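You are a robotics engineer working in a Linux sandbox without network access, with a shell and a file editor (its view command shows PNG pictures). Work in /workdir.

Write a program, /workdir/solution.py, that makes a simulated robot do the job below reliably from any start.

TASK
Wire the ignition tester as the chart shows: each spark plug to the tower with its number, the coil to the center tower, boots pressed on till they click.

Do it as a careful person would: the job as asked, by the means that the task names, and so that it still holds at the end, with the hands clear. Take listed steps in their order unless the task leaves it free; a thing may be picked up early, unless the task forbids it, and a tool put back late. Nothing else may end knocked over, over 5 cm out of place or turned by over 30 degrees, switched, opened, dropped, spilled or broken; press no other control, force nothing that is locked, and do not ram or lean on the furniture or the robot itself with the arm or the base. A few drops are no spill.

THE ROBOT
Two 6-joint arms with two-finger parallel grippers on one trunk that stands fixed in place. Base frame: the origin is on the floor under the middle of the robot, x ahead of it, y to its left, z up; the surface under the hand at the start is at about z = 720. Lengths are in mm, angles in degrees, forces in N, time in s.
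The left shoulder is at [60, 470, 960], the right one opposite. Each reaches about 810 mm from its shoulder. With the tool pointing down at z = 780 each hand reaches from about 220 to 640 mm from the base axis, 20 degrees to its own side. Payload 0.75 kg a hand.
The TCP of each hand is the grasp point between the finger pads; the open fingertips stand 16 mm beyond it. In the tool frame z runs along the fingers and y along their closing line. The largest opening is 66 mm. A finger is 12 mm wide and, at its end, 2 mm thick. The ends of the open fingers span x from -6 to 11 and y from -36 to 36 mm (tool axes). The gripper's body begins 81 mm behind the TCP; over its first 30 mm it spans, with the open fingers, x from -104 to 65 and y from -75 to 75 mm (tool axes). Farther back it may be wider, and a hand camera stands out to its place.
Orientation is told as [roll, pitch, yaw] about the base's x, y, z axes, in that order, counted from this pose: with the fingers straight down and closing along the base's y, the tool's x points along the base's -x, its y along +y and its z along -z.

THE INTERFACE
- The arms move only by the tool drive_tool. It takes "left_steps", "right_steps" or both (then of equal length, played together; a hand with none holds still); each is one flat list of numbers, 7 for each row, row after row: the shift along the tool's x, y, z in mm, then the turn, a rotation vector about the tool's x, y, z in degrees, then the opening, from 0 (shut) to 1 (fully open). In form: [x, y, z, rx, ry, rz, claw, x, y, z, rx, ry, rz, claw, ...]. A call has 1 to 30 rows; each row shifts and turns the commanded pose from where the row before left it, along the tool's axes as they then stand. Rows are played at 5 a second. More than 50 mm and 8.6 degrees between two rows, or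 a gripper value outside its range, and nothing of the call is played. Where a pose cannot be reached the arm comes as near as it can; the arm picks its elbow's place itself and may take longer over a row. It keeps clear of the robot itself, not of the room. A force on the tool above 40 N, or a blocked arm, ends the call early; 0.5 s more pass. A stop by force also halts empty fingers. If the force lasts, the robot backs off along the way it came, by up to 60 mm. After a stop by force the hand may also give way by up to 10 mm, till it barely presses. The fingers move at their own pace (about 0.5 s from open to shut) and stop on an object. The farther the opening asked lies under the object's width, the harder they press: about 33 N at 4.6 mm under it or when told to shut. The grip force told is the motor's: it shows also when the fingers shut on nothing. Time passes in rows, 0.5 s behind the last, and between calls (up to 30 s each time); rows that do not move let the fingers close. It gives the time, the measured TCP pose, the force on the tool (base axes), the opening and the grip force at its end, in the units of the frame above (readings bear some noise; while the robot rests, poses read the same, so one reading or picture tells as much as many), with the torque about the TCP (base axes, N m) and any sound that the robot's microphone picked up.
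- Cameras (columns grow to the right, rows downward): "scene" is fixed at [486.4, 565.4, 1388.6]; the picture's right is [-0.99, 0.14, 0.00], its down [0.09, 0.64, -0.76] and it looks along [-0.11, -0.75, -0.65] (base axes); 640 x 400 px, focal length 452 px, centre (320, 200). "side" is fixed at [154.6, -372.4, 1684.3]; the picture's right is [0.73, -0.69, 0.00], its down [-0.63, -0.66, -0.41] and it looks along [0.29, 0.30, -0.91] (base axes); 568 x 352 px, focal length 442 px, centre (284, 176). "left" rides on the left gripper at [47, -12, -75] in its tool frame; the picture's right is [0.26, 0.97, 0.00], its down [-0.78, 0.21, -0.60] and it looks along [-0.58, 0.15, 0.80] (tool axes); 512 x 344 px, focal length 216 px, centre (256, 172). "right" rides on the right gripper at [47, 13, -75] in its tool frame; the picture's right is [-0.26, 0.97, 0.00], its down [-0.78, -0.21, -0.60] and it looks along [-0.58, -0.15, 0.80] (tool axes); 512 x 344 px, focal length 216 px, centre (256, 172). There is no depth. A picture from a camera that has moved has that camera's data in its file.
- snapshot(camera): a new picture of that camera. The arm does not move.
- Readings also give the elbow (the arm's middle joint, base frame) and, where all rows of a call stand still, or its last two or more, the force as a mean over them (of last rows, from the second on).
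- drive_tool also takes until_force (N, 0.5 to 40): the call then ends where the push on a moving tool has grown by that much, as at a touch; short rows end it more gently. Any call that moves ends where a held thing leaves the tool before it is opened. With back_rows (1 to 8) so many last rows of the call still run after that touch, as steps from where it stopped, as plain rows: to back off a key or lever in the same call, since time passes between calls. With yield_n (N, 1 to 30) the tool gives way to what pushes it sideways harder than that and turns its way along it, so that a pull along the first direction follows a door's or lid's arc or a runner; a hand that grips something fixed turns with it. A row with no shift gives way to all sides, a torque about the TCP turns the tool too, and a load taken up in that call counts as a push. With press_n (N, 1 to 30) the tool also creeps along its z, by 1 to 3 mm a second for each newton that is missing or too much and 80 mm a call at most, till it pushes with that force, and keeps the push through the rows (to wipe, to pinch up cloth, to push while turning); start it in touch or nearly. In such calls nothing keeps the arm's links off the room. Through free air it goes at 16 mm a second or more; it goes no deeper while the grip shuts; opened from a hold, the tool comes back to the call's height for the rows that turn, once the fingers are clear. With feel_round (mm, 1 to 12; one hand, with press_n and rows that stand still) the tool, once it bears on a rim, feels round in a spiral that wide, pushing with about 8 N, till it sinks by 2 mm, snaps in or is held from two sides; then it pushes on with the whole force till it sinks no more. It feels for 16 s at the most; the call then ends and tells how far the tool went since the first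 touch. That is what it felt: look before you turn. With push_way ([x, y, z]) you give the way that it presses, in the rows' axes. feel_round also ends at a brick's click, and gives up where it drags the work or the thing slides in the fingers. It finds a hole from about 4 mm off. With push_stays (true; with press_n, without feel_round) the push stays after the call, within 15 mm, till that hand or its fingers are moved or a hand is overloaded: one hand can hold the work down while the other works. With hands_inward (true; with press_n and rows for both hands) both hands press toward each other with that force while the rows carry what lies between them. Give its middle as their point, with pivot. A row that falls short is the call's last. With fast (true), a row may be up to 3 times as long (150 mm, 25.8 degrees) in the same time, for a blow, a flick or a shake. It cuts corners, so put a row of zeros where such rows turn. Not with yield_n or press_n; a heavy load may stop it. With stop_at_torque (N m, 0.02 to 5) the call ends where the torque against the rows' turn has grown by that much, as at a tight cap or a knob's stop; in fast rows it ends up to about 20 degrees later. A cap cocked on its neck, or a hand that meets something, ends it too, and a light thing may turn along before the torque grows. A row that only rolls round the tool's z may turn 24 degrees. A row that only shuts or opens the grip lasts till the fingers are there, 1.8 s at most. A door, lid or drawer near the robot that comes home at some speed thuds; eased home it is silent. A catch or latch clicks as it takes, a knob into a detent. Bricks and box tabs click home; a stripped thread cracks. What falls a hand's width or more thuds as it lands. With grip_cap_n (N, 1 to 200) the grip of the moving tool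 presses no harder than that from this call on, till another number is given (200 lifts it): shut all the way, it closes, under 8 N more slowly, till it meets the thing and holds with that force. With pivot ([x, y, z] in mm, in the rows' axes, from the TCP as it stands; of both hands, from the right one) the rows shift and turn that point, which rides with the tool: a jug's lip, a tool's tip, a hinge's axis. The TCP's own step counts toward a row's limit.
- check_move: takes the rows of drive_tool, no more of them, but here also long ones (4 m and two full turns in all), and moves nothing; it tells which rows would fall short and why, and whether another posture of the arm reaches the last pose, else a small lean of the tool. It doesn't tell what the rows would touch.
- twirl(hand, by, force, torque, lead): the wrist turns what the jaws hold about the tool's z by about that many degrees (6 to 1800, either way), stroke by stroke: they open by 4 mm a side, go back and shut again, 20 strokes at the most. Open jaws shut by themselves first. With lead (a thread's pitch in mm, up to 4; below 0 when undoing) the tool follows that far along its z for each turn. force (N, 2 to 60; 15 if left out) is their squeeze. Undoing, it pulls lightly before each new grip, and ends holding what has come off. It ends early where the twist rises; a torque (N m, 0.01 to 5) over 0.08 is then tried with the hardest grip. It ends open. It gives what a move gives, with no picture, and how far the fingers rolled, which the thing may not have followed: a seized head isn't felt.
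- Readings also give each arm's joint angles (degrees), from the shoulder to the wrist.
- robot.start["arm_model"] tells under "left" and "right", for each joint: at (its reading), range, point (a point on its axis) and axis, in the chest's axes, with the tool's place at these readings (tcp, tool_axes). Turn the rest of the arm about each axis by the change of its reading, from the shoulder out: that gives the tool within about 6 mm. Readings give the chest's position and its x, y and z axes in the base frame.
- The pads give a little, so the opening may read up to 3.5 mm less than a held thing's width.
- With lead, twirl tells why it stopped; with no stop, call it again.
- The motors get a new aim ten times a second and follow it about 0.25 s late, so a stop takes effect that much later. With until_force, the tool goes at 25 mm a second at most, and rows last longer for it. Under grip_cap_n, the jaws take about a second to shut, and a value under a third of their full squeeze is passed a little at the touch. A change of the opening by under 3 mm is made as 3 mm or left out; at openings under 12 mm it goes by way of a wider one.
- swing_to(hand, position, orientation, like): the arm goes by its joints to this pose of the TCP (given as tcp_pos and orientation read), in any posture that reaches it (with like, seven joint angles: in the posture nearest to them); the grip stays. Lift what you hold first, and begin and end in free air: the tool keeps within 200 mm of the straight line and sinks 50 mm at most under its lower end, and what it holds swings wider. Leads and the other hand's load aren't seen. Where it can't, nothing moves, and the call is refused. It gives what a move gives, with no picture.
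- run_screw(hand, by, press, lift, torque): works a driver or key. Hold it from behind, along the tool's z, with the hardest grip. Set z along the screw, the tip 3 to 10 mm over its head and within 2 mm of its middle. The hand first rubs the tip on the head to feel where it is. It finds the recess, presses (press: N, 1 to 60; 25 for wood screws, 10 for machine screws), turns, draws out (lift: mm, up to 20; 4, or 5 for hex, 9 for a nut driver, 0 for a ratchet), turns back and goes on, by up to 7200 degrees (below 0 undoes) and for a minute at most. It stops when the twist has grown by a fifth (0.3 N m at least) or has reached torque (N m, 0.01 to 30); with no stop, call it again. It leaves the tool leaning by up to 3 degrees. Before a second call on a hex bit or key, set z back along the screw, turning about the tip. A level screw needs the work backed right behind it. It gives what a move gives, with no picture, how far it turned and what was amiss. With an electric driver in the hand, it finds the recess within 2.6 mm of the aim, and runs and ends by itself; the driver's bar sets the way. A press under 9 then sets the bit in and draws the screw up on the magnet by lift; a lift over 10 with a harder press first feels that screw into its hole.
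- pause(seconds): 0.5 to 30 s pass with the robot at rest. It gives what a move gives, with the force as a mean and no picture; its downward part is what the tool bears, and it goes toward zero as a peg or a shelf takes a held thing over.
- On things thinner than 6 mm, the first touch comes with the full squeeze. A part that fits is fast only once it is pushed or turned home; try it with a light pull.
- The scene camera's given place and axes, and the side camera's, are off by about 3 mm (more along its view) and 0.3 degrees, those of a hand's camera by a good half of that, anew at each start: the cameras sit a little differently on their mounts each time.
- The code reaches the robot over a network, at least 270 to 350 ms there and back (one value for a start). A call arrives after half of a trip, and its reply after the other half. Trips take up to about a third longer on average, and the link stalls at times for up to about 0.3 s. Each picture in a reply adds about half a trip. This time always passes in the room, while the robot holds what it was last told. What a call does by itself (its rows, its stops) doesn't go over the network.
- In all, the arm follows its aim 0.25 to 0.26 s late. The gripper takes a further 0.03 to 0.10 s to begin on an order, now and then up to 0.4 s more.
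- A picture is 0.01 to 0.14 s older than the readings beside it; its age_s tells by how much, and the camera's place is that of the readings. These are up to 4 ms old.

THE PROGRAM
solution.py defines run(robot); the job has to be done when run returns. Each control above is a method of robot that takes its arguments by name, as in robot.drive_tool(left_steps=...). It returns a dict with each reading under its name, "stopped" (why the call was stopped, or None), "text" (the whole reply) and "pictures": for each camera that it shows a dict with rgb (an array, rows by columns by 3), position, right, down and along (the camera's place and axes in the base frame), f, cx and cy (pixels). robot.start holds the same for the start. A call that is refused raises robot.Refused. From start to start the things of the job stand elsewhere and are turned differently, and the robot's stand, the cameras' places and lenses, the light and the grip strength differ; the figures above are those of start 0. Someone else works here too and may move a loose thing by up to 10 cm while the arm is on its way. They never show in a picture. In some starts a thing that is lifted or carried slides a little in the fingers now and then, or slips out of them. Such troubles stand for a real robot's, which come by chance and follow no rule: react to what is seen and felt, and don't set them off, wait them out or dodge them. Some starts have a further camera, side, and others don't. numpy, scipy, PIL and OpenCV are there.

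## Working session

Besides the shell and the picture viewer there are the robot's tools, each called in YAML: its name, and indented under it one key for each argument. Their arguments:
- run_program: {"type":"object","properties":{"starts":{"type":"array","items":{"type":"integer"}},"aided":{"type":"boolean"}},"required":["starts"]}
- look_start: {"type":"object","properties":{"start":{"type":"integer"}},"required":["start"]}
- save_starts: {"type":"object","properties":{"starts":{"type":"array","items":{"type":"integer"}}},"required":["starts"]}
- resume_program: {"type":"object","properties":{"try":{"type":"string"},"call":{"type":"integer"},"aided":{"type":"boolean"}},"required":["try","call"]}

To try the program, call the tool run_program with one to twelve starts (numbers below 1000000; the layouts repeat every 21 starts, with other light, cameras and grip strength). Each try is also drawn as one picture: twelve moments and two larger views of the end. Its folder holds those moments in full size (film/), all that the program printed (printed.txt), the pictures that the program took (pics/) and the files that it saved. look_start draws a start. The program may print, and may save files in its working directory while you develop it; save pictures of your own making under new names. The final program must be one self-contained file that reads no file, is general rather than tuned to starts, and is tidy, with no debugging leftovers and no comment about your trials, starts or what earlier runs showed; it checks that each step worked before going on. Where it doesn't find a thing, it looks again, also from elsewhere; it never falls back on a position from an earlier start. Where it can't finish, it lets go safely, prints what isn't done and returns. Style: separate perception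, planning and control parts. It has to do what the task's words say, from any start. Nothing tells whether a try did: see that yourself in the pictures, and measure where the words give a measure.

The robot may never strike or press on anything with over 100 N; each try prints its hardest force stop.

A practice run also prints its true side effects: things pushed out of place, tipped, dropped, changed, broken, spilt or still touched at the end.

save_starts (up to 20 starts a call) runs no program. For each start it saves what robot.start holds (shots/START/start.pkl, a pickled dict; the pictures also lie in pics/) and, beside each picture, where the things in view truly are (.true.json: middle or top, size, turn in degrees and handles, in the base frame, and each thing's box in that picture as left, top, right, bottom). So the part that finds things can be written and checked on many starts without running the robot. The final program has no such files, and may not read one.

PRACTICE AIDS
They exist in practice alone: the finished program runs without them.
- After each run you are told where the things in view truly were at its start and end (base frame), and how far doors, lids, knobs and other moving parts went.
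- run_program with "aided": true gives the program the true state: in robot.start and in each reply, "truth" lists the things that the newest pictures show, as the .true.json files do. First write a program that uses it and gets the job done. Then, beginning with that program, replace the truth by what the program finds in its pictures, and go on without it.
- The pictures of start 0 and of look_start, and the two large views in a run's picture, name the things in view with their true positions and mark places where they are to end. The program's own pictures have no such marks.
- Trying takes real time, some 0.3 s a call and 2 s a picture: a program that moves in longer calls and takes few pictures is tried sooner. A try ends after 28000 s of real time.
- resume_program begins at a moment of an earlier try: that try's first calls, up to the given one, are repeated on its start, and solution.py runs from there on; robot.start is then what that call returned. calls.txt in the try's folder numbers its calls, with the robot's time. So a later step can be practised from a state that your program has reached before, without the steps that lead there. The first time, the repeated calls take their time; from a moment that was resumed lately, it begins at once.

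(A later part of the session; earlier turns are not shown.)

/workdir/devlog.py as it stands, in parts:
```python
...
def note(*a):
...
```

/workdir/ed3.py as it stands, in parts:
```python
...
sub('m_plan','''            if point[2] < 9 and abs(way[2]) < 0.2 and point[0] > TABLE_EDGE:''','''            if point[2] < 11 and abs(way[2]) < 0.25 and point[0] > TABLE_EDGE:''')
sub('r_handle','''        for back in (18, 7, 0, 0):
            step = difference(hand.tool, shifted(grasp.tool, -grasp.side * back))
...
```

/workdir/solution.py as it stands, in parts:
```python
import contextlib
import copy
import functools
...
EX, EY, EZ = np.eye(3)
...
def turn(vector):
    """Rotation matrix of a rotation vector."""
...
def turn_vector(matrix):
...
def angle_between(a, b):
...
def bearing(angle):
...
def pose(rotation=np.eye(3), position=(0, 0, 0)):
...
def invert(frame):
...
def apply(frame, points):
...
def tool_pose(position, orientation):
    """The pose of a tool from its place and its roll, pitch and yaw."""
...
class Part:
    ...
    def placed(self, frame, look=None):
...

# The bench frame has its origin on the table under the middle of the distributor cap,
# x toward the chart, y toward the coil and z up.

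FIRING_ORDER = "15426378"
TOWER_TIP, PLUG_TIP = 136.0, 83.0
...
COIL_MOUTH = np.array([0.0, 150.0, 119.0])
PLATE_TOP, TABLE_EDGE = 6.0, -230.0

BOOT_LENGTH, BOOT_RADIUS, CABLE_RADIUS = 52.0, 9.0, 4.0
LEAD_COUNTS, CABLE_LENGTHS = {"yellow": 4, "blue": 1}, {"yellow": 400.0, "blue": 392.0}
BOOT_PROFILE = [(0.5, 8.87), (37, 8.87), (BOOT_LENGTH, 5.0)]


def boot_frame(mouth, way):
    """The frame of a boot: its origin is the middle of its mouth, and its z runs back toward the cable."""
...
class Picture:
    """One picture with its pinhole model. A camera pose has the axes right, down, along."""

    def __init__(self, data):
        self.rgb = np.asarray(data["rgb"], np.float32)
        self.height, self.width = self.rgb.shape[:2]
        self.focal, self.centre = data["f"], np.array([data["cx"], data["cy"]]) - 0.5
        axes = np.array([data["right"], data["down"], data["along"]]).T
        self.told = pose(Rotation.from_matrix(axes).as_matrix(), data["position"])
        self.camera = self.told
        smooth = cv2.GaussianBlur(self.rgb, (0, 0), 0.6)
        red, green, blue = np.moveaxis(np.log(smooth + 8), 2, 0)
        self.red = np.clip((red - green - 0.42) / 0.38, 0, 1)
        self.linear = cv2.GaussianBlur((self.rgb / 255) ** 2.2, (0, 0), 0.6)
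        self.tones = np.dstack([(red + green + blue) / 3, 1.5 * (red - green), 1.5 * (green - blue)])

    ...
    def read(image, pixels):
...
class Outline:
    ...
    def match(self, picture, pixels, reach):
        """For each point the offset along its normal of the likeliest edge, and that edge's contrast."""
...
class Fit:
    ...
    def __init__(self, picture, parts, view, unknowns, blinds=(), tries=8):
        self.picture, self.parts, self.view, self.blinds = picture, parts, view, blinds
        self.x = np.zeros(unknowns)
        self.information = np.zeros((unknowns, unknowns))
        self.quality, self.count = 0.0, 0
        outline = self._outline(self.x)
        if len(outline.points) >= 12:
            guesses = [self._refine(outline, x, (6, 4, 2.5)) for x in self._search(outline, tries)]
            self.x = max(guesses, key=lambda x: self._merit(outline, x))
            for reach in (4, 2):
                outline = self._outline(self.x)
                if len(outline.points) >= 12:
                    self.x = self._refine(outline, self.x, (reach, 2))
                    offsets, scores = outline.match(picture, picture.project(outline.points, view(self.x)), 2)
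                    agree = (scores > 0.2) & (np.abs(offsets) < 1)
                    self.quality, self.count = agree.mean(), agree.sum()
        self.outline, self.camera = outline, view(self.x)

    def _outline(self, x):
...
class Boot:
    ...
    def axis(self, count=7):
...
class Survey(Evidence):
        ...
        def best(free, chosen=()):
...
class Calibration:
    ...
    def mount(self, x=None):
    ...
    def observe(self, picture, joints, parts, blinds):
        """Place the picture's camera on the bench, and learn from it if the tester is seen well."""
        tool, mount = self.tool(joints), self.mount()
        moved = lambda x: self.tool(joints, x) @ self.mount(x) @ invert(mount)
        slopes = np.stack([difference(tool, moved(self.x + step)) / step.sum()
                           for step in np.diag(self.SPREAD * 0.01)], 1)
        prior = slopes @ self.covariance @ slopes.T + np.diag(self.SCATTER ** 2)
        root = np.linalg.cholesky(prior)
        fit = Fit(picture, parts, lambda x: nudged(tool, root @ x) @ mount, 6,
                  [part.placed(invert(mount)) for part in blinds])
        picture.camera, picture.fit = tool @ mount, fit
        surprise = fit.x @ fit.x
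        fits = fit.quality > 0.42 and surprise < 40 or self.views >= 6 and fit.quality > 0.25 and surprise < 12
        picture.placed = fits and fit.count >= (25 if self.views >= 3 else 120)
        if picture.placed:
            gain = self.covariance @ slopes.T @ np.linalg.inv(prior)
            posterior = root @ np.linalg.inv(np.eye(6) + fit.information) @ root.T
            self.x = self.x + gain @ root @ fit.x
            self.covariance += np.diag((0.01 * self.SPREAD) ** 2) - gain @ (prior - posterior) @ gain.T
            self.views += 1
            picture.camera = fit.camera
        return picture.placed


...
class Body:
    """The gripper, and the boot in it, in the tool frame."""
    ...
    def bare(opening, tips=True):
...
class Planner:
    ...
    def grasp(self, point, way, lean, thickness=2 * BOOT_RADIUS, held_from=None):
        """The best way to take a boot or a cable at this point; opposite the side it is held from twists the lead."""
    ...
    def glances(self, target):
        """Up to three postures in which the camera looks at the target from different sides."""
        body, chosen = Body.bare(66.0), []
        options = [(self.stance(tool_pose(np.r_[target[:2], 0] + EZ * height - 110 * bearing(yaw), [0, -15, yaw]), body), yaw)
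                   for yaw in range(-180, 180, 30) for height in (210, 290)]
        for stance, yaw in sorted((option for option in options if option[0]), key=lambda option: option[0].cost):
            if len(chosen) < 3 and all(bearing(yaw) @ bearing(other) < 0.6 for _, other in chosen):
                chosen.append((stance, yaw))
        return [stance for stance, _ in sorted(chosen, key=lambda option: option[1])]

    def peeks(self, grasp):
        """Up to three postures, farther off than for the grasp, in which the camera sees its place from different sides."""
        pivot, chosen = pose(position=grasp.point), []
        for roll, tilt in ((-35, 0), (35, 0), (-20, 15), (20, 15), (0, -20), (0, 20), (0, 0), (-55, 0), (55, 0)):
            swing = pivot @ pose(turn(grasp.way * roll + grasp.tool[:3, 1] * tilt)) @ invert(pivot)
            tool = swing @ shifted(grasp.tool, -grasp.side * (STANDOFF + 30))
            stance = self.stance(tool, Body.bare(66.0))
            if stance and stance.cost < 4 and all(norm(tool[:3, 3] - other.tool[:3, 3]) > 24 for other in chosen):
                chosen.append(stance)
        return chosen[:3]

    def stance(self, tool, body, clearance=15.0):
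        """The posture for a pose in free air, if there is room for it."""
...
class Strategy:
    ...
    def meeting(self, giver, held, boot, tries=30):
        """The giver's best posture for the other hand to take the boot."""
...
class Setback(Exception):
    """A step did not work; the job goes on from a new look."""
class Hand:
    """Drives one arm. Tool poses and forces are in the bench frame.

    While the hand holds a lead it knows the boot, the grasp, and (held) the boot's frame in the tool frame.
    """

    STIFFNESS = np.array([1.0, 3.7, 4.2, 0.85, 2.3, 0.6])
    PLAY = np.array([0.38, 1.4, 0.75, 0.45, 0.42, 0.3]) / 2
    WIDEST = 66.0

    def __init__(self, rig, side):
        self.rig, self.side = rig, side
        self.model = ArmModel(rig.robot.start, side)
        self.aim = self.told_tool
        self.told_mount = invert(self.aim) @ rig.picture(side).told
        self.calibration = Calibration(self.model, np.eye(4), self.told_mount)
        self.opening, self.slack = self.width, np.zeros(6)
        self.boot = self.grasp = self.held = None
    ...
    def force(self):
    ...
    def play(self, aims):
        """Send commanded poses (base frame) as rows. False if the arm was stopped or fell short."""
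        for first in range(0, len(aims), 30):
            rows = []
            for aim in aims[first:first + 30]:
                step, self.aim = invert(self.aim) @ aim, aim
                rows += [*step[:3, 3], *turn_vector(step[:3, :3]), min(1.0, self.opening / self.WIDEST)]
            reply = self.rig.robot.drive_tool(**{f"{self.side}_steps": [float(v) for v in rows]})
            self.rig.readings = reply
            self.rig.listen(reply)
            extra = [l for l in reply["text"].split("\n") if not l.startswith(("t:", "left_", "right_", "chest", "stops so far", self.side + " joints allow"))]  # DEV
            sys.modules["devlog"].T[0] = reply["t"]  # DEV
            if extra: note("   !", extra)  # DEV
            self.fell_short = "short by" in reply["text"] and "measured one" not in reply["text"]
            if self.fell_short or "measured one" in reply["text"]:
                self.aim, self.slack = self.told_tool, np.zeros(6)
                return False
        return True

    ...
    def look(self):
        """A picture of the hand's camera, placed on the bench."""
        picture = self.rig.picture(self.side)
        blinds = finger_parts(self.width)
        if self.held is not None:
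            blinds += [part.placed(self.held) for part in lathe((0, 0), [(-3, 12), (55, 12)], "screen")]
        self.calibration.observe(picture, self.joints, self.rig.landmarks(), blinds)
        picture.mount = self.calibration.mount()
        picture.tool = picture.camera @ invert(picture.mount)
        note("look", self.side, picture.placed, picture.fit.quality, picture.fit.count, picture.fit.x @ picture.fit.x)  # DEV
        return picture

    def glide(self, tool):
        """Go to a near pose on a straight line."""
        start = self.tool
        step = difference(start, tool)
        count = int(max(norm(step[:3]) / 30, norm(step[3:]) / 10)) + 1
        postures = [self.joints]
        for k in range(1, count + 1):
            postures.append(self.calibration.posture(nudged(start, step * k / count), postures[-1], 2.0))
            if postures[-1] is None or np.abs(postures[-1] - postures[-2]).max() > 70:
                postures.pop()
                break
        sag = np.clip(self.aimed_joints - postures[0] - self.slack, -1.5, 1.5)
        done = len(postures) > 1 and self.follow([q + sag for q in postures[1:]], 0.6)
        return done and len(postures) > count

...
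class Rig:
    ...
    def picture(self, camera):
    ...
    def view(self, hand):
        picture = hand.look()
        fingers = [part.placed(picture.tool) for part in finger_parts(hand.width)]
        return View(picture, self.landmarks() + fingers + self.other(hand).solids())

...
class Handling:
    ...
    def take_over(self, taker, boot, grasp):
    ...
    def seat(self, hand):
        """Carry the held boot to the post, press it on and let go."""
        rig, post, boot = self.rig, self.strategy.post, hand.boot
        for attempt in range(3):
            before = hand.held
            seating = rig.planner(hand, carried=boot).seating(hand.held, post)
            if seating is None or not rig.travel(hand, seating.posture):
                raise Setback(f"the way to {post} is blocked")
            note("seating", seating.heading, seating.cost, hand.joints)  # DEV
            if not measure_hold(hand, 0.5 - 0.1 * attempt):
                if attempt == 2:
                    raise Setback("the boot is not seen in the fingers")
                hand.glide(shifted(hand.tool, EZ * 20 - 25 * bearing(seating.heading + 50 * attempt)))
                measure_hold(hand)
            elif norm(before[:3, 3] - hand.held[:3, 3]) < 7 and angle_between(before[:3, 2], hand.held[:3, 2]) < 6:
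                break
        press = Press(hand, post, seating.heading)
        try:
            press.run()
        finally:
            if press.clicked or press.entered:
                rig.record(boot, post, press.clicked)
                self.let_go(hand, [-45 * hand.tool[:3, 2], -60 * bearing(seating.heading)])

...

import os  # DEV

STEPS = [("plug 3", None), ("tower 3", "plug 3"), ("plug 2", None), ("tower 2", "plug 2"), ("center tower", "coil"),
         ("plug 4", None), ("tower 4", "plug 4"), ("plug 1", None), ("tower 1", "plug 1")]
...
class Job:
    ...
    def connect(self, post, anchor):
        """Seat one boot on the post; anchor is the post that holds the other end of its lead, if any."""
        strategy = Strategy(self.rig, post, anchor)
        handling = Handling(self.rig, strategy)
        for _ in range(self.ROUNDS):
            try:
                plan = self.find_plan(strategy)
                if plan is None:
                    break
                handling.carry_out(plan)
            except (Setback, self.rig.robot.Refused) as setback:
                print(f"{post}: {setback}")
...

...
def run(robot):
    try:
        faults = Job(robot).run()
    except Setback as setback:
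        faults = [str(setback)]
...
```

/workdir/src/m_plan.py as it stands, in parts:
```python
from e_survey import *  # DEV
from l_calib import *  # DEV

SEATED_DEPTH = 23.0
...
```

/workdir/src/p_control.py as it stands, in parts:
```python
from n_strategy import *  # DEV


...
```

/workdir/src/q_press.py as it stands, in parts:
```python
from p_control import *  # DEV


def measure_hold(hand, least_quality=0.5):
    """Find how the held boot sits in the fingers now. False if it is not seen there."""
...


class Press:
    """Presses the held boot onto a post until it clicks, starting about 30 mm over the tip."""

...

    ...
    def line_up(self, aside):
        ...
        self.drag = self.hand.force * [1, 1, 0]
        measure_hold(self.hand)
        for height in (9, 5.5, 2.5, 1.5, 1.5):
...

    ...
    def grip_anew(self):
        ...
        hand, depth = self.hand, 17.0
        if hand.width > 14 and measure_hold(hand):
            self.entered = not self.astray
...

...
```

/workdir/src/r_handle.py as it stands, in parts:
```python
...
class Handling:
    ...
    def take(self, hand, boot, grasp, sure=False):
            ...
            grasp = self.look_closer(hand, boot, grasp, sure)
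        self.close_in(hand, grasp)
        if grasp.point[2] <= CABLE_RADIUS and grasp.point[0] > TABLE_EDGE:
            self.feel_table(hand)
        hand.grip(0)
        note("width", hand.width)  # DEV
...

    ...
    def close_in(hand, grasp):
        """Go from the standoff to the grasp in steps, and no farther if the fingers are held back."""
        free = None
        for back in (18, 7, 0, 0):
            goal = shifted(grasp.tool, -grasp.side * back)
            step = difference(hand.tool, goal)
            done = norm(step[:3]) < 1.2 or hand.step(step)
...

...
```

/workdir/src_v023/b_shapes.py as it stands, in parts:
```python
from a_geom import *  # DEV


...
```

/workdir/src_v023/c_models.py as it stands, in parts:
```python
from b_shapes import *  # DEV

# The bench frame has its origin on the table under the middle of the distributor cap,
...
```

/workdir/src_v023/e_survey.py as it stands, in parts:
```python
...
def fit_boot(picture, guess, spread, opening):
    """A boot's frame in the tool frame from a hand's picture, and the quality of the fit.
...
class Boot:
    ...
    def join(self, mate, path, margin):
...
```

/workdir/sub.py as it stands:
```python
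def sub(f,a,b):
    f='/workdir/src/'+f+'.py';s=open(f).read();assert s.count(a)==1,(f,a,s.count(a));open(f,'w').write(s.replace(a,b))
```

```bash
cd /workdir && cat src/e_survey.py
```

```text
from c_models import *  # DEV
from d_vision import *  # DEV

TABLE_HEIGHT = 720.0


def find_tester(picture):
    """The bench frame in the base frame and the quality of its fit; the red cap gives the places to try."""
    red = cv2.morphologyEx((picture.red > 0.6).astype(np.uint8), cv2.MORPH_CLOSE, np.ones((5, 5), np.uint8))
    _, _, boxes, _ = cv2.connectedComponentsWithStats(red)
    eye, parts, best = picture.told[:3, 3], tester_parts(), (None, 0.0)
    spread = np.array([12, 12, 5, 0.5, 0.5, 3.0])
    for left, top, width, height, area in boxes[1:]:
        ray = picture.rays([left + width / 2, top + height / 2], picture.told)
        distance = (TABLE_HEIGHT + 98 - eye[2]) / min(ray[2], -1e-3)
        place, size = eye + ray * distance, np.sqrt(area) * distance / picture.focal
        if 60 < size < 150 and 300 < place[0] < 750 and abs(place[1]) < 400:
            for yaw in (0, -8, 8, -16, 16, -24, 24):
                guess = pose(turn(EZ * yaw), [place[0], place[1], TABLE_HEIGHT])
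                fit = Fit(picture, parts, lambda x: invert(nudged(guess, x * spread)) @ picture.told, 6)
                if fit.count > 80 and fit.quality > best[1]:
                    best = nudged(guess, fit.x * spread), fit.quality
                if best[1] > 0.65:
                    return best
    return best


def place_fixed_camera(picture, base, landmarks, screens):
    """Correct a fixed camera's told pose by its view of the tester."""
    told, spread = base @ picture.told, np.array([4, 4, 4, 0.4, 0.4, 0.4])
    blinds = [part.placed(invert(told)) for part in screens]
    fit = Fit(picture, landmarks, lambda x: nudged(told, x * spread), 6, blinds)
    picture.camera, picture.placed = fit.camera, fit.quality > 0.42 and fit.count > 80
    return picture.placed


def fit_boot(picture, guess, spread, opening):
    """A boot's frame in the tool frame from a hand's picture, and the quality of the fit.

    The spread gives the doubt of the guess: along the boot, along the closing line, across both,
    and its turns about the last two.
    """
    way, middle = -guess[:3, 2], pose(position=EZ * BOOT_LENGTH / 2)
    axes = np.stack([way, unit(np.cross(np.cross(way, EY), way)), unit(np.cross(way, EY))], 1)

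    def frame(x):
        step = x * spread
        return nudged(guess @ middle, np.r_[axes @ step[:3], axes[:, 1:] @ step[3:]]) @ invert(middle)

    blinds = [part.placed(invert(picture.mount)) for part in finger_parts(opening)]
    fit = Fit(picture, boot_parts(), lambda x: invert(frame(x)) @ picture.mount, 5, blinds)
    return frame(fit.x), fit.quality if fit.count >= 20 else 0.0


def search_boot(picture, guess, spread, opening, from_mouth, turns):
    """As fit_boot, for a boot that may have turned about a point of its axis; a turned guess must fit clearly better."""
    frame, quality = fit_boot(picture, guess, spread, opening)
    pivot = pose(position=apply(guess, EZ * from_mouth))
    bar = quality + 0.15
    for vector in turns if bar < 1 else ():
        found = fit_boot(picture, pivot @ pose(turn(vector)) @ invert(pivot) @ guess, spread, opening)
        if found[1] > bar:
            (frame, quality), bar = found, found[1]
    return frame, quality


class View:
    """A placed picture, reduced to how deep each pixel lies within the patches of each colour."""

    def __init__(self, picture, solids):
        self.picture, self.camera = picture, picture.camera
        grid = np.stack(np.meshgrid(np.arange(0, picture.width, 2), np.arange(0, picture.height, 2)), -1) + 0.5
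        pixels, size = grid.reshape(-1, 2), (picture.width, picture.height)
        index, depth = first_hits(solids, picture, self.camera, pixels)
        looks = np.array([part.look for part in solids] + ["none"])[index]
        spread = lambda values: cv2.resize(values.reshape(grid.shape[:2]).astype(np.float32), size,
                                           interpolation=cv2.INTER_NEAREST)
        eye, rays = self.camera[:3, 3], picture.rays(pixels, self.camera)
        ground = eye + rays * eye[2] / np.maximum(-rays[:, 2:], 1e-3)
        off_table = ground[:, 0] < TABLE_EDGE
        depth = np.minimum(np.where(looks == "plate", np.inf, depth), np.where(off_table, 1e4, norm(ground - eye) + 25))
        self.horizon = cv2.erode(spread(depth), np.ones((3, 3)))
        table = (looks == "none") & (np.abs(ground[:, 0] + 60) < 150) & (np.abs(ground[:, 1] + 50) < 350)
        masks = self._patches(picture, spread(table) > 0, spread(looks == "plate") > 0)
        shade = (norm(ground[:, :2]) < 64) | (norm(ground[:, :2] - COIL_MOUTH[:2]) < 40)
        murk = np.isin(looks, ("coil", "dark", "screen")) | (looks == "plate") & shade
        broad = cv2.morphologyEx(masks["dark"].astype(np.uint8), cv2.MORPH_OPEN, np.ones((25, 25), np.uint8))
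        masks["murk"] = spread(murk) + spread(off_table) * broad > 0
        masks["grey"] = (spread(looks == "plate") > 0) & ~masks["boot"]
        self.inside = {name: self._signed_distance(mask, name == "boot") for name, mask in masks.items()}

    @staticmethod
    def _patches(picture, table, plate):
        """The colours are judged against the table's wood, which cancels the camera's cast."""
        wooden = table & (picture.tones[..., 1] + picture.tones[..., 2] > 0.45)
        wood = np.median(picture.tones[wooden if wooden.sum() > 200 else ~plate], 0)
        light, red, green = np.moveaxis(picture.tones - wood, 2, 0)
        ridge = cv2.morphologyEx(green, cv2.MORPH_TOPHAT, np.ones((7, 7), np.uint8))
        yellow = ((green > 0.45) | (green > 0.2) & (ridge > 0.33)) & (red < 0.4) & (light > -1.5)
        blue = (red + green < -1.2) & (light > -1.9)
        dark = ((light < -0.3) & (red + green < -0.35) | (light < -1.1)) & (red < 0.4) & ~blue & ~yellow
        if plate.sum() > 50:
            dimmer, warmer = np.median(light[plate]) - light, red + green - np.median((red + green)[plate])
            on_plate = (dimmer + np.clip(1.5 * warmer, -0.2, 0.2) > 0.2) & (dimmer > -0.05) & ~blue & ~yellow
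            dark = np.where(plate, on_plate, dark)
        return {"yellow": yellow, "blue": blue, "dark": dark, "boot": yellow | blue | dark}

    @staticmethod
    def _signed_distance(mask, close):
        mask = mask.astype(np.uint8)
        if close:
            mask = cv2.morphologyEx(mask, cv2.MORPH_CLOSE, np.ones((3, 3), np.uint8))
        within, without = (cv2.distanceTransform(m, cv2.DIST_L2, 5) for m in (mask, 1 - mask))
        return np.clip(np.where(mask, within - 0.5, 0.5 - without), -60, 60).astype(np.float32)

    def sample(self, points, *names):
        """How well each point is seen, the mm per pixel there, and how many mm within each patch it appears."""
        local = (points - self.camera[:3, 3].astype(points.dtype)) @ self.camera[:3, :3].astype(points.dtype)
        scale = np.maximum(local[:, 2], 1) / self.picture.focal
        u, v = (local[:, k] / scale + self.picture.centre[k] for k in (0, 1))
        seen = (local[:, 2] > 30) & (u > 1) & (u < self.picture.width - 2) & (v > 1) & (v < self.picture.height - 2)
        i, j = np.where(seen, v, 0), np.where(seen, u, 0)
        row, column = i.astype(np.int32), j.astype(np.int32)
        seen &= self.horizon[row, column] ** 2 > np.einsum("ij,ij->i", local, local)
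        down, across, values = i - row, j - column, []
        for image in (self.inside[name] for name in names):
            upper = image[row, column] * (1 - across) + image[row, column + 1] * across
            lower = image[row + 1, column] * (1 - across) + image[row + 1, column + 1] * across
            values.append((upper * (1 - down) + lower * down) * scale)
        return (seen * np.clip(2.1 - 0.6 * scale, 0.35, 1), scale, *values)

    def cable_vote(self, points, colour, reach):
        """The weight of this view, and its vote: from 1 within reach of a cable's middle to -1.5 far from it."""
        weight, scale, inside, covered = self.sample(points, colour, "boot")
        off = np.maximum(CABLE_RADIUS - 0.7 * scale - inside - reach, 0) / (1.5 + 0.8 * scale)
        vote = 2.5 * np.exp(-0.5 * off ** 2) - 1.5
        return weight, weight * np.where(covered > 0, np.maximum(vote, -0.6), vote)

    def boot_vote(self, points, radius):
        """The same for a boot's axis. Darkness before a dark thing says little, and a boot may be as grey as the plate."""
        weight, scale, inside, dark, murk, grey = self.sample(points, "boot", "dark", "murk", "grey")
        murky = (murk > -1) & (dark > 0)
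        weight = weight * np.where(murky, 0.15, np.where(grey > 0, 0.4, 1))
        off = np.maximum(radius - 0.9 * scale - inside, 0) / (2.5 + 0.8 * scale)
        vote = np.minimum(2.5 * np.exp(-0.5 * off ** 2) - 1.5, np.where(murky, 0.5, np.where(dark > 0, 1, -0.3)))
        return weight, weight * np.where((grey > -4) & (dark > -5), np.maximum(vote, 0), vote)


class Boot:
    """A boot: the middle of its mouth, the way that the mouth points, and its post if it is seated.

    A survey adds its cable's path, where that is plain to see and how well the views support it as a whole,
    the boot at the other end, and the margin by which this pairing is likelier than any other.
    """

    def __init__(self, mouth, way, colour, score=1.0, post=None):
        self.colour, self.score, self.post, self.held_from = colour, score, post, None
        self.path, self.plain, self.support = np.zeros((0, 3)), np.zeros(0, bool), 0.0
        self.mate, self.margin = None, 0.0
        self.place(mouth, way)

    def place(self, mouth, way):
        """Set the pose; a boot that is nearly flat on the table is taken to lie on it."""
        middle = mouth - BOOT_LENGTH / 2 * way
        self.lying = middle[2] < BOOT_RADIUS + 3.5 and abs(way[2]) < 0.16 and middle[0] > TABLE_EDGE
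        if self.lying:
            middle, way = np.r_[middle[:2], BOOT_RADIUS], unit(way * [1, 1, 0])
        self.middle, self.way = middle, way
        self.mouth, self.tail = middle + BOOT_LENGTH / 2 * way, middle - BOOT_LENGTH / 2 * way

    def join(self, mate, path, margin):
        self.mate, self.path, self.margin = mate, path, margin
        mate.mate, mate.path, mate.margin = self, path[::-1], margin

    def hang(self, frame):
        """Set the pose of a boot that is held in the air, and guess the arc of its cable."""
        self.place(frame[:3, 3], -frame[:3, 2])
        self.held_from = frame[:3, 1]
        t = np.linspace(0, 1, len(self.path))[:, None]
        ends = [self.tail, self.tail - 150 * self.way, self.mate.tail - 150 * self.mate.way, self.mate.tail]
        self.path = sum(end * count * t ** k * (1 - t) ** (3 - k) for k, (end, count) in enumerate(zip(ends, (1, 3, 3, 1))))
        self.mate.path = self.path[::-1]

    def stands_on(self, post):
        off = self.mouth - POST_TIPS[post]
        return self.way[2] < -0.9 and norm(off[:2]) < 6 and -30 < off[2] < 0

    def axis(self, count=7):
        return np.linspace(self.mouth - 5 * self.way, self.tail + 8 * self.way, count)


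def depth_in_table(points):
    """Positive under the table's top, leaving some doubt about where its edge is."""
    return np.minimum(-points[..., 2], points[..., 0] - TABLE_EDGE - 15)


def sphere_points(count):
    k = np.arange(count) + 0.5
    z, angle = 1 - 2 * k / count, k * np.pi * (3 - np.sqrt(5))
    return np.c_[np.sqrt(1 - z * z) * np.cos(angle), np.sqrt(1 - z * z) * np.sin(angle), z]


class Evidence:
    """Judges by several views whether a cable or a boot is in some place."""

    BODY = np.array([[5, 5.5], [13, 8], [21, 8.5], [29, 8.5], [37, 8.5], [44, 8]])

    def __init__(self, views):
        self.views, self.quorum = views, min(2.5, 0.8 * len(views))

    def poll(self, points, vote):
        """The mean vote of the views that see each point; few views count for less."""
        flat = points.reshape(-1, 3)
        seen, votes = np.sum([vote(view, flat) for view in self.views], 0)
        return (votes / np.maximum(seen, self.quorum)).reshape(points.shape[:-1])

    def cable_score(self, points, colour, reach=0.0):
        return self.poll(points, lambda view, flat: view.cable_vote(flat, colour, reach))

    def boot_score(self, tails, ways, colour):
        """How well a dark body ahead of each tail and a cable behind it agree with the views."""
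        body = tails[:, None] + self.BODY[:, :1] * ways[:, None]
        radii = np.tile(self.BODY[:, 1], len(tails))
        dark = self.poll(body, lambda view, flat: view.boot_vote(flat, radii)).mean(1)
        cable = self.cable_score(tails[:, None] - np.array([[4], [9], [15]]) * ways[:, None], colour, 0.7).mean(1)
        mouths = tails + BOOT_LENGTH * ways
        lowest = [mouths - np.outer(BOOT_RADIUS * norm(ways[:, :2]) - 1.5, EZ), tails - 4 * EZ]
        return 0.65 * dark + 0.35 * cable - 0.1 * np.maximum(depth_in_table(np.array(lowest)), 0).sum(0)

    def settle(self, tail, way, colour, steps=(3, 2.2, 1.5, 1, 0.6)):
        """The best boot near this one, by random steps of these sizes."""
        random = np.random.default_rng(0)
        for size in steps:
            shifts, swings = size * np.concatenate([np.zeros((2, 1, 3)), random.normal(size=(2, 120, 3))], 1)
            tails = tail + shifts
            ways = unit(tail + 45 * way + swings - tails)
            merit = self.boot_score(tails, ways, colour)
            top = np.argsort(-merit)[:5]
            tail, way = tails[top].mean(0), unit(ways[top].mean(0))
        return Boot(tail + BOOT_LENGTH * way, way, colour, merit.max())

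    def dangling(self, pinch, way, length, colour):
        """The boot at the end of a piece of cable that leaves the pinch about this way and is about so long."""
        random = np.random.default_rng(0)
        ways = unit(way + random.normal(0, 0.3, (6000, 3)))
        lengths = np.abs(random.normal(length, 10, (6000, 1)))
        tails = pinch + unit(way + 2 * ways) * lengths + random.normal(0, 3, ways.shape)
        likely = np.argsort(-self.boot_score(tails, ways, colour))[:6]
        return max((self.settle(tails[k], ways[k], colour) for k in likely), key=lambda boot: boot.score)


class Survey(Evidence):
    """All cables and loose boots in space. Seated boots are among the views' solids."""

    LOW, HIGH, CELL = np.array([-378.0, -524, -128]), np.array([180.0, 376, 380]), 4.0
    STRIDE, LOOSE_END = 8.0, 12.0
    TURNS = np.array([[0, 0]] + [size * bearing(30 * k + angle)[:2] for k, size in enumerate((0.1, 0.22, 0.42, 0.65))
                                 for angle in range(0, 360, 60)])

    def __init__(self, views, seated):
        super().__init__(views)
        self.seated, self.boots = seated, []
        self.cables = self._carve()
        self._admit(self._find_boots(), 0.5)
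        self._pair_all()
        lone = [boot for boot in seated + self.boots if boot.mate is None and boot.support > 0.6]
        if self._admit([self._end_of(boot) for boot in lone], 0.1):
            self._pair_all()
        for colour in self.cables:
            self._pair_rest(colour)
        for boot in self.boots:
            boot.plain = self.cable_score(boot.path, boot.colour) > 0.6

    def _carve(self):
        """For each colour the cells of a grid that look like cable from all sides."""
        axes = [np.arange(a, b, 3 * self.CELL, dtype=np.float32) for a, b in zip(self.LOW + self.CELL, self.HIGH)]
        coarse = np.stack(np.meshgrid(*axes), -1).reshape(-1, 3)
        coarse = coarse[depth_in_table(coarse) < 0]
        around = np.stack(np.meshgrid(*[[-self.CELL, 0, self.CELL]] * 3), -1).reshape(-1, 3)
        cables = {}
        for colour in LEAD_COUNTS:
            cells = (coarse[self.cable_score(coarse, colour, 9.0) > 0.55][:, None] + around).reshape(-1, 3)
            cables[colour] = cells[self.cable_score(cells, colour, 1.5) > 0.65]
        return cables

    def _find_boots(self):
        """Places where a boot seems to sit on the end of a cable."""
        directions = sphere_points(160)
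        for colour, cells in self.cables.items():
            tails, ways = np.repeat(cells, len(directions), 0), np.tile(directions, (len(cells), 1))
            middles = np.round((tails + 28 * ways) / self.CELL).astype(np.int64)
            keys, first, back = np.unique(middles @ [1 << 40, 1 << 20, 1], return_index=True, return_inverse=True)
            dark = self.poll(middles[first] * self.CELL, lambda view, flat: view.boot_vote(flat, 5.5))
            likely = (dark[back] > 0.35) & (depth_in_table(middles * self.CELL) < 0)
            tails, ways = tails[likely], ways[likely]
            scores = self.boot_score(tails, ways, colour) if len(tails) else np.zeros(0)
            for _ in range(24):
                if not len(scores) or scores.max() < 0.15:
                    break
                tail, way = tails[scores.argmax()], ways[scores.argmax()]
                boot = self.settle(tail, way, colour)
                for tail, way in ((tail, way), (boot.tail, boot.way)):
                    scores[(norm(tails - tail) < 12) & (ways @ way > 0.85)] = -1
                yield boot

    def _end_of(self, boot):
        """A boot that cannot be made out by itself lies where the cable of this one ends."""
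        return self.settle(boot.path[-1], unit(boot.path[-1] - boot.path[-5]), boot.colour, (1.5, 1, 0.6))

    def _admit(self, found, least_score):
        """Add the best of these boots that have room beside the tester and each other. True if there are any."""
        solids = tester_parts()[1:] + [rod(boot.mouth, boot.tail + 10 * EZ, BOOT_RADIUS + 4) for boot in self.seated]
        bare_posts, count = POST_TIPS.keys() - {boot.post for boot in self.seated}, len(self.boots)
        for boot in sorted((boot for boot in found if boot.score > least_score), key=lambda boot: -boot.score):
            free = min(part.distance(boot.axis()).min() for part in solids) > 2 or any(map(boot.stands_on, bare_posts))
            if free and all(norm(boot.axis()[:, None] - other.axis()).min() > 10 for other in self.boots):
                self.boots.append(boot)
        return len(self.boots) > count

    def _pair_all(self):
        """Pair the boots, and drop the doubtful ones that find no mate."""
        for colour in self.cables:
            self._pair([boot for boot in self.seated + self.boots if boot.colour == colour])
        self.boots = [boot for boot in self.boots if boot.mate or boot.score > 0.8 and not self._is_double(boot)]

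    def _pair_rest(self, colour):
        """The last two boots of a full set belong together. Else a hidden boot ends a half-seated lead."""
        boots = [boot for boot in self.seated + self.boots if boot.colour == colour]
        paired = [boot for boot in boots if boot.mate]
        lone = [boot for boot in boots if not boot.mate and (boot.post or boot.support > 0.7)]
        if len(lone) == 2 and len(paired) + 2 == 2 * LEAD_COUNTS[colour]:
            worse, better = sorted(lone, key=lambda boot: boot.support + (not boot.post))
            better.join(worse, better.path, min((boot.margin for boot in paired), default=self.LOOSE_END))
            worse.support = better.support
        for boot in lone:
            if boot.post and not boot.mate and boot.support > 0.6:
                self.boots.append(self._end_of(boot))
                boot.join(self.boots[-1], boot.path, 0.0)

    def _is_double(self, boot):
        """Whether this is no more than a second, worse sighting of a boot that has its mate."""
        return not (boot.mate or boot.post) and any(b.mate and norm(b.tail - boot.tail) < 25 for b in self.boots)

    def _pair(self, boots):
        """Join the boots two by two so that the cables between them are the likeliest as a whole."""
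        traces = [self._trace(boot, boots) for boot in boots]
        merits = np.array([[merit for merit, _ in trace] for trace in traces]).reshape(len(boots), len(boots))
        alone = np.diag(merits)
        trust = np.array([5.0 if boot.post else 22 * min(boot.score - 0.88, 0) for boot in boots])
        gains = np.maximum(merits, merits.T) - np.maximum(alone[:, None], alone) + trust[:, None] + trust
        wired = np.array([[CHART.get(a.post, "") == b.post for a in boots] for b in boots])
        wired |= wired.T
        gains = np.where(wired, 50, np.where(wired.any(0) | wired.any(0)[:, None], 0, gains))
        paths = {(a, b): traces[a][b][1] if merits[a, b] >= merits[b, a] else traces[b][a][1][::-1]
                 for a, b in zip(*np.nonzero(np.triu(gains > 0, 1)))}

        @functools.lru_cache(maxsize=None)
        def shared(first, second):
            """Two leads cannot run through the same stretch of cable."""
            return 0.6 * max(0, np.sum(norm(paths[first][:, None] - paths[second]).min(1) < 5) - 3)

        def best(free, chosen=()):
            options = [(0.0, chosen)]
            for k, pair in enumerate(free):
                gain = gains[pair] - sum(shared(pair, other) for other in chosen)
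                if gain > 0:
                    total, pairs = best([other for other in free[k + 1:] if not set(other) & set(pair)], (*chosen, pair))
                    options.append((total + gain, pairs))
            return max(options)

        total, pairs = best(list(paths))
        for k, boot in enumerate(boots):
            boot.path, boot.mate = traces[k][k][1], None
        for a, b in pairs:
            boots[a].join(boots[b], paths[a, b], 0.0)
        rivals = [pair for pair in paths if not any(self._is_double(boots[k]) for k in pair)]
        for a, b in pairs:
            boots[a].margin = boots[b].margin = total - best([pair for pair in rivals if pair != (a, b)])[0]
        for boot in boots:
            boot.support = self.cable_score(boot.path, boot.colour).mean()

    def _trace(self, boot, ends):
        """A beam search over smooth paths of a cable's length: the best one from this boot to each end.

        The entry for the boot itself is the best path that ends nowhere.
        """
        paths, ways, scores = boot.tail[None, None], -boot.way[None], np.zeros(1)
        steps = int(CABLE_LENGTHS[boot.colour] / self.STRIDE)
        best = [(-np.inf, None)] * len(ends)
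        for step in range(1, steps + 5):
            first = unit(np.cross(ways, np.where(np.abs(ways[:, 2:]) < 0.9, EZ, EX)))
            turned = unit(ways[:, None] + self.TURNS @ np.stack([first, np.cross(ways, first)], 1))
            points = paths[:, -1:] + self.STRIDE * turned
            gains = self.cable_score(points, boot.colour) - np.minimum(5 * norm(self.TURNS) ** 2, 1.4)
            totals = (scores[:, None] + gains - 0.3 * np.maximum(depth_in_table(points - 3 * EZ), 0)).ravel()
            points, turned = points.reshape(-1, 3), turned.reshape(-1, 3)
            kept = self._varied(points, turned, totals)
            paths = np.concatenate([paths[kept // len(self.TURNS)], points[kept, None]], 1)
            ways, scores = turned[kept], totals[kept]
            for k, end in enumerate(ends if step >= steps - 4 else ()):
                merit = scores + 0.8 * (steps - step) - ((step - steps) / 2) ** 2
                if end is boot:
                    merit = merit - self.LOOSE_END
                else:
                    merit = merit - (norm(paths[:, -1] - end.tail) / 6) ** 2 - (angle_between(ways, end.way) / 25) ** 2
                if merit.max() > best[k][0]:
                    best[k] = merit.max(), paths[merit.argmax()]
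        return best

    @staticmethod
    def _varied(points, ways, scores, width=200):
        """The best paths, with few of them in any one place so that rivals stay in the race."""
        order = np.argsort(-scores)
        cell = lambda values: np.floor(values).astype(np.int64) @ (1021 ** np.arange(values.shape[1]))
        order = order[np.sort(np.unique(cell(np.c_[points[order] / 3, ways[order] / 0.2]), return_index=True)[1])]
        places = cell(points[order] / 9)
        grouped = np.argsort(places, kind="stable")
        rank = np.arange(len(order)) - np.searchsorted(places[grouped], places[grouped])
        return order[np.sort(grouped[rank < 14])][:width]
```

```bash
cd /workdir && cat > ed4.py <<'EOF'
from sub import sub
import os,re
RULE='# '+'-'*76
def head(*lines): return '\n'.join([RULE]+['# '+l if l else '#' for l in lines]+[RULE])
sub('r_handle','''        self.close_in(hand, grasp)
        if grasp.point[2] <= CABLE_RADIUS and grasp.point[0] > TABLE_EDGE:
            self.feel_table(hand)
''','''        self.close_in(hand, grasp)
''')
sub('r_handle','''        """Go from the standoff to the grasp in steps, and no farther if the fingers are held back."""
''','''        """Go from the standoff to the grasp in steps, and no farther if the fingers are held back.

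        For a cable on the table they go on down till they touch lightly, so that it cannot escape under them.
        """
''')
sub('r_handle','''
    @staticmethod
    def feel_table(hand):
        """Lower the fingers till they touch lightly, for a lying cable escapes under them otherwise."""
        for _ in range(4):
            if hand.force[2] > 8.5 or not hand.step(np.r_[-2 * EZ, 0, 0, 0]):
''','''        for _ in range(4 if grasp.point[2] <= CABLE_RADIUS and grasp.point[0] > TABLE_EDGE else 0):
            if hand.force[2] > free[2] + 3 or not hand.step(np.r_[-2 * EZ, 0, 0, 0]):
''')
# refusals
sub('p_control','''        """Send commanded poses (base frame) as rows. False if the arm was stopped or fell short."""
        for first in range(0, len(aims), 30):
            rows = []
            for aim in aims[first:first + 30]:
                step, self.aim = invert(self.aim) @ aim, aim
                rows += [*step[:3, 3], *turn_vector(step[:3, :3]), min(1.0, self.opening / self.WIDEST)]
            reply = self.rig.robot.drive_tool(**{f"{self.side}_steps": [float(v) for v in rows]})
            self.rig.readings = reply
''','''        """Send commanded poses (base frame) as rows. False if they were refused, stopped or fell short."""
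        robot, self.fell_short = self.rig.robot, False
        for first in range(0, len(aims), 30):
            chain, rows = [self.aim] + aims[first:first + 30], []
            for step in (invert(a) @ b for a, b in zip(chain, chain[1:])):
                rows += [*step[:3, 3], *turn_vector(step[:3, :3]), min(1.0, self.opening / self.WIDEST)]
            try:
                reply = robot.drive_tool(**{f"{self.side}_steps": [float(value) for value in rows]})
            except robot.Refused:
                note("REFUSED", sys.exc_info()[1])  # DEV
                return False
            self.aim, self.rig.readings = chain[-1], reply
''')
sub('t_task','except (Setback, self.rig.robot.Refused) as setback:','except Setback as setback:')
# picture attributes
sub('d_vision','''    """One picture with its pinhole model. A camera pose has the axes right, down, along."""
''','''    """One picture with its pinhole model. A camera pose has the axes right, down, along.

    The told pose is in the base frame. Once the picture is placed, camera is the true one on the bench;
    for a hand's camera, mount is its pose in the tool frame.
    """
''')
sub('d_vision','''        self.camera = self.told
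''','''        self.camera, self.mount, self.placed = None, None, False
''')
sub('l_calib','''        picture.camera, picture.fit = tool @ mount, fit
''','''        picture.fit = fit  # DEV
''')
sub('l_calib','''            self.views += 1
            picture.camera = fit.camera
        return picture.placed
''','''            self.views += 1
        picture.camera, picture.mount = fit.camera if picture.placed else tool @ mount, self.mount()
''')
sub('p_control','''        picture.mount = self.calibration.mount()
        picture.tool = picture.camera @ invert(picture.mount)
''','')
sub('p_control','''part.placed(picture.tool) for''','''part.placed(picture.camera @ invert(picture.mount)) for''')
sub('d_vision','''        self.outline, self.camera = outline, view(self.x)
''','''        self.camera = view(self.x)
        self.outline = outline  # DEV
''')
# hold: perception in one function, the rest in Hand
s=open('src/e_survey.py').read()
a=s.index('def search_boot'); b=s.index('class View:')
s=s[:a]+'''def fit_held_boot(picture, guess, opening):
    """As fit_boot, for a boot that may have turned or slid between the fingers; then it must fit clearly better."""
    spread = np.array([4, 1, 3, 6, 1.5])
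    frame, quality = fit_boot(picture, guess, spread, opening)
    pivot = pose(position=apply(guess, EZ * apply(invert(guess), 8 * EZ)[2]))
    bar = quality + 0.15
    for angle in (14, -14, 28, -28) if bar < 1 else ():
        found = fit_boot(picture, pivot @ pose(turn(EY * angle)) @ invert(pivot) @ guess, spread, opening)
        if found[1] > bar:
            (frame, quality), bar = found, found[1]
    if quality < 0.55:
        wider = fit_boot(picture, guess, 2.5 * spread, opening)
        frame, quality = wider if wider[1] > quality + 0.1 else (frame, quality)
    return frame, quality


'''+s[b:]
open('src/e_survey.py','w').write(s)
s=open('src/q_press.py').read()
a=s.index('def measure_hold'); b=s.index('class Press:')
s=s[:a]+s[b:]
s=s.replace('measure_hold(self.hand)','self.hand.measure_hold()').replace('measure_hold(hand)','hand.measure_hold()')
open('src/q_press.py','w').write(s)
sub('r_handle','measure_hold(hand, 0.5 - 0.1 * attempt)','hand.measure_hold(0.5 - 0.1 * attempt)')
sub('r_handle','measure_hold(hand)','hand.measure_hold()')
sub('p_control','''    def glide(self, tool):''','''    def measure_hold(self, least_quality=0.5):
        """Find how the held boot sits in the fingers now. False if it is not seen there."""
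        if not -4 < self.width - 2 * BOOT_RADIUS < 2.5:
            raise Setback("the boot is not in the fingers")
        frame, quality = fit_held_boot(self.look(), self.held, self.width)
        note("hold", frame[:3, 3], angle_between(-frame[:3, 2], EZ), quality)  # DEV
        if quality > least_quality:
            self.held = frame
        return quality > least_quality

    def glide(self, tool):''')
# headers
sub('a_geom','''import contextlib
''','''"""Wires an ignition tester: each spark plug to the tower with its number, and the coil to the center tower.

For every boot the robot surveys the bench from several sides, traces the leads in space, takes the right boot
(directly, from its other hand, or after laying it within reach), measures how it sits in the fingers and presses
it onto its post until it clicks. Each view of the tester also corrects where the hands truly are.

The parts of this file: geometry, models, perception, planning, control, and the job itself.
"""
import contextlib
''')
sub('b_shapes','''from a_geom import *  # DEV
''','from a_geom import *  # DEV\n'+head('Models of the tester, the leads and the robot.','','The bench frame has its origin on the table under the middle of the','distributor cap, x toward the chart, y toward the coil and z up.')+'\n')
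sub('c_models','''# The bench frame has its origin on the table under the middle of the distributor cap,
# x toward the chart, y toward the coil and z up.

''','')
sub('d_vision','''from b_shapes import *  # DEV
''','from b_shapes import *  # DEV\n'+head('Perception: where the tester, the hands, the cables and the boots are.')+'\n')
sub('m_plan','''from l_calib import *  # DEV
''','from l_calib import *  # DEV\n'+head('Planning: which boot to take, and how. Nothing in this part moves the robot.')+'\n')
sub('p_control','''from n_strategy import *  # DEV
''','from n_strategy import *  # DEV\n'+head('Control: moving the arms, handling the leads and pressing the boots on.')+'\n')
sub('t_task','''import os  # DEV
''','import os  # DEV\n'+head('The job.')+'\n')
sub('t_task','''STEPS = [("plug 3"''','''# Each post, with the post that holds the other end of its lead by then. The task sets no order; the cap is
# filled from the back to the front, because a seated boot bars the fingers' way to the towers behind it.
STEPS = [("plug 3"''')
sub('e_survey','''
TABLE_HEIGHT = 720.0
''','')
sub('c_models','PLATE_TOP, TABLE_EDGE = 6.0, -230.0','PLATE_TOP, TABLE_EDGE, TABLE_HEIGHT = 6.0, -230.0, 720.0')
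EOF
python ed4.py && cat > build.py <<'EOF'
import glob,re,sys
final='final' in sys.argv
out=[]
for n in 'a_geom b_shapes c_models k_arm d_vision l_calib e_survey m_plan n_strategy p_control q_press r_handle t_task'.split():
    ls=[l for l in open(f'/workdir/src/{n}.py').read().split('\n') if not (l.endswith('# DEV') and (final or re.match(r'from [a-z]_\w+ import \*',l)))]
    out.append('\n'.join(ls).strip('\n'))
open('/workdir/solution.py','w').write('\n\n\n'.join(out)+'\n')
EOF
python build.py final && awk 'length>120{print FILENAME":"FNR": "length": "$0}' solution.py; wc -l solution.py; python -m pyflakes solution.py 2>&1 | head; grep -n "TABLE_EDGE" solution.py | wc -l; python - <<'EOF'
import ast,re,collections
s=open('/workdir/solution.py').read();t=ast.parse(s)
names=[n.name for n in ast.walk(t) if isinstance(n,(ast.FunctionDef,ast.ClassDef))]+[n.id for n in ast.walk(t) if isinstance(n,ast.Name) and n.id.isupper()]+[n.attr for n in ast.walk(t) if isinstance(n,ast.Attribute) and isinstance(n.ctx,ast.Store)]
print([n for n in set(names) if len(re.findall(r'\b'+n+r'\b',s))<2])
EOF
```

```text
solution.py:717: 123:         """The same for a boot's axis. Darkness before a dark thing says little, and a boot may be as grey as the plate."""
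solution.py:758: 124:         self.path = sum(end * count * t ** k * (1 - t) ** (3 - k) for k, (end, count) in enumerate(zip(ends, (1, 3, 3, 1))))
solution.py:944: 121:                     total, pairs = best([other for other in free[k + 1:] if not set(other) & set(pair)], (*chosen, pair))
solution.py:1149: 128:         return np.min([most(z, TABLE_EDGE - 12 - x), slab((-55, 70), (-334, 205), PLATE_TOP), slab((-31, 15), (-306, -102), 41),
solution.py:1238: 121:         """The best heading from which to press the held boot onto the post: from the front, clear of the lead's arch."""
solution.py:1367: 126:         options = [(self.stance(tool_pose(np.r_[target[:2], 0] + EZ * height - 110 * bearing(yaw), [0, -15, yaw]), body), yaw)
solution.py:1375: 124:         """Up to three postures, farther off than for the grasp, in which the camera sees its place from different sides."""
solution.py:2061: 121:                 if taking and taking.cost < meeting.cost + 2 + 3 * attempt and self.take_over(taker, boot, taking.grasp):
2286 solution.py
python3.13: No module named pyflakes
9
[]
```

```bash
cd /workdir && cat > ed5.py <<'EOF'
from sub import sub
sub('e_survey','''"""The same for a boot's axis. Darkness before a dark thing says little, and a boot may be as grey as the plate."""''','''"""The same for a boot's axis. Darkness before a dark thing says little; a boot may be as grey as the plate."""''')
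sub('e_survey','''        self.path = sum(end * count * t ** k * (1 - t) ** (3 - k) for k, (end, count) in enumerate(zip(ends, (1, 3, 3, 1))))
''','''        self.path = np.hstack([(1 - t) ** 3, 3 * t * (1 - t) ** 2, 3 * t ** 2 * (1 - t), t ** 3]) @ ends
''')
sub('e_survey','''                    total, pairs = best([other for other in free[k + 1:] if not set(other) & set(pair)], (*chosen, pair))
''','''                    rest = [other for other in free[k + 1:] if not set(other) & set(pair)]
                    total, pairs = best(rest, (*chosen, pair))
''')
sub('m_plan','''        return np.min([most(z, TABLE_EDGE - 12 - x), slab((-55, 70), (-334, 205), PLATE_TOP), slab((-31, 15), (-306, -102), 41),
                       drum((0, 0), 59, 108), drum(COIL_MOUTH, 28, 119), drum((55, -65), 30, 92),
                       most(85 + 0.3 * z - x, z - 320), most(y + 440, z - 185, -140 - x),
                       most(400 - y, z - 35, -140 - x), most(505 - y, z - 230, -140 - x),
                       most(in_base[..., 0] - 165, in_base[..., 2] - 836)], 0)
''','''        table, platform = most(z, TABLE_EDGE - 12 - x), most(in_base[..., 0] - 165, in_base[..., 2] - 836)
        tester = [slab((-55, 70), (-334, 205), PLATE_TOP), slab((-31, 15), (-306, -102), 41),
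                  drum((0, 0), 59, 108), drum(COIL_MOUTH, 28, 119), drum((55, -65), 30, 92)]
        chart = most(85 + 0.3 * z - x, z - 320)
        zones = [most(y + 440, z - 185, -140 - x), most(400 - y, z - 35, -140 - x), most(505 - y, z - 230, -140 - x)]
        return np.min([table, platform, *tester, chart, *zones], 0)
''')
sub('m_plan','''"""The best heading from which to press the held boot onto the post: from the front, clear of the lead's arch."""''','''"""The best heading for pressing the held boot onto the post: from the front, clear of the lead's arch."""''')
sub('m_plan','''        body, chosen = Body.bare(66.0), []
        options = [(self.stance(tool_pose(np.r_[target[:2], 0] + EZ * height - 110 * bearing(yaw), [0, -15, yaw]), body), yaw)
''','''        body, chosen = Body.bare(WIDEST), []
        options = [(self.stance(tool_pose(np.r_[target[:2], height] - 110 * bearing(yaw), [0, -15, yaw]), body), yaw)
''')
sub('m_plan','''"""Up to three postures, farther off than for the grasp, in which the camera sees its place from different sides."""''','''"""Up to three postures, a little way off, in which the camera sees the grasp's place from different sides."""''')
sub('m_plan','Body.bare(66.0))','Body.bare(WIDEST))')
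sub('r_handle','''                if taking and taking.cost < meeting.cost + 2 + 3 * attempt and self.take_over(taker, boot, taking.grasp):
''','''                fair = taking and taking.cost < meeting.cost + 2 + 3 * attempt
                if fair and self.take_over(taker, boot, taking.grasp):
''')
sub('p_control','    WIDEST = 66.0\n','')
sub('c_models','''(BOOT_LENGTH, 5.0)]
''','''(BOOT_LENGTH, 5.0)]

WIDEST = 66.0
''')
import re,glob
for f in glob.glob('src/*.py'):
    s=open(f).read(); open(f,'w').write(re.sub(r'\b(self|hand|taker)\.WIDEST','WIDEST',s))
EOF
python ed5.py; python build.py final && awk 'length>120' solution.py; python build.py && python -c "import solution" && cp -r src src_v024; cat devlog.py
```

```text
import os,pickle,time,numpy as np
np.set_printoptions(precision=1,suppress=True,linewidth=220)
F=None;T=[0];N={}
RUN='/runs/' in os.getcwd()
def note(*a):
    global F
    a=[round(float(x),2) if isinstance(x,(float,np.floating)) else x for x in a]
    if not RUN:
        if os.environ.get('V'): print(*a)
        return
    F=F or open('log.txt','w');print('%.0f'%T[0],*a,file=F,flush=True)
def rebuild(name):
    import solution
    return object.__new__(getattr(solution,name))
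class P(pickle.Pickler):
    def reducer_override(self,obj):
        if type(obj).__module__=='<run_path>': return rebuild,(type(obj).__name__,),obj.__dict__
        return NotImplemented
def keep(name,obj):
    if RUN:
        N[name]=N.get(name,0)+1
        with open('%s%02d.pkl'%(name,N[name]),'wb') as f: P(f).dump(obj)
```

```bash
cd /workdir && export OMP_NUM_THREADS=1 OPENBLAS_NUM_THREADS=1; cat offl.py | head -30; V=1 timeout 500 python offl.py "023_start27:2:tower 3:plug 3" "023_start58:5:center tower:coil" 2>&1 | tail -20 | cut -c1-200
```

```text
# offl.py run k post anchor : strategy on a saved survey
import os;os.environ['V']='1'
import sys,time
from rs import *
class FH:
    WIDEST=66.;width=66.;held=None
    def __init__(s,side,c,q): s.side,s.calibration,s.joints,s.told_mount=side,c,q,c.told_mount
    tool=property(lambda s:s.calibration.tool(s.joints))
    spheres=Hand.spheres
def rig_of(run,k,drop=()):
    S=load(run,k);V,seated=rebuild(S);sv=Survey(V,seated)
    r=object.__new__(Rig);r.seated={b.post:b for b in seated if b.post not in drop};r.loose=sv.boots
    r.hands=[FH(n,c,q) for n,c,q in zip(('right','left'),S['cal'],S['joints'])];return r
if __name__=='__main__':
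    for a in sys.argv[1:]:
        run,k,post,anchor=a.split(':');print('==',a)
        r=rig_of(run,int(k),['tower 1','plug 1','tower 4','plug 4'] if anchor=='coil' else [])
        st=Strategy(r,post,anchor or None);t=time.time();p=st.choose();print(p and (p.kind,p.hand.side,round(p.cost,1)),'%.1fs'%(time.time()-t))
== 023_start27:2:tower 3:plug 3
Traceback (most recent call last):
  File "/workdir/offl.py", line 17, in <module>
    r=rig_of(run,int(k),['tower 1','plug 1','tower 4','plug 4'] if anchor=='coil' else [])
  File "/workdir/offl.py", line 11, in rig_of
    S=load(run,k);V,seated=rebuild(S);sv=Survey(V,seated)
                           ~~~~~~~^^^
  File "/workdir/rs.py", line 14, in rebuild
    w=View(p,marks);w.horizon=np.minimum(w.horizon,v["horizon"].astype(np.float32));V.append(w)
  File "/workdir/solution.py", line 657, in __init__
    index, depth = first_hits(solids, picture, self.camera, pixels)
                   ~~~~~~~~~~^^^^^^^^^^^^^^^^^^^^^^^^^^^^^^^^^^^^^^
  File "/workdir/solution.py", line 354, in first_hits
    rays, eye = picture.rays(pixels, camera), camera[:3, 3]
                ~~~~~~~~~~~~^^^^^^^^^^^^^^^^
  File "/workdir/solution.py", line 335, in rays
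    return unit(np.concatenate([flat, np.ones(flat.shape[:-1] + (1,))], -1) @ camera[:3, :3].T)
                                                                              ~~~~~~^^^^^^^^
TypeError: 'NoneType' object is not subscriptable
```

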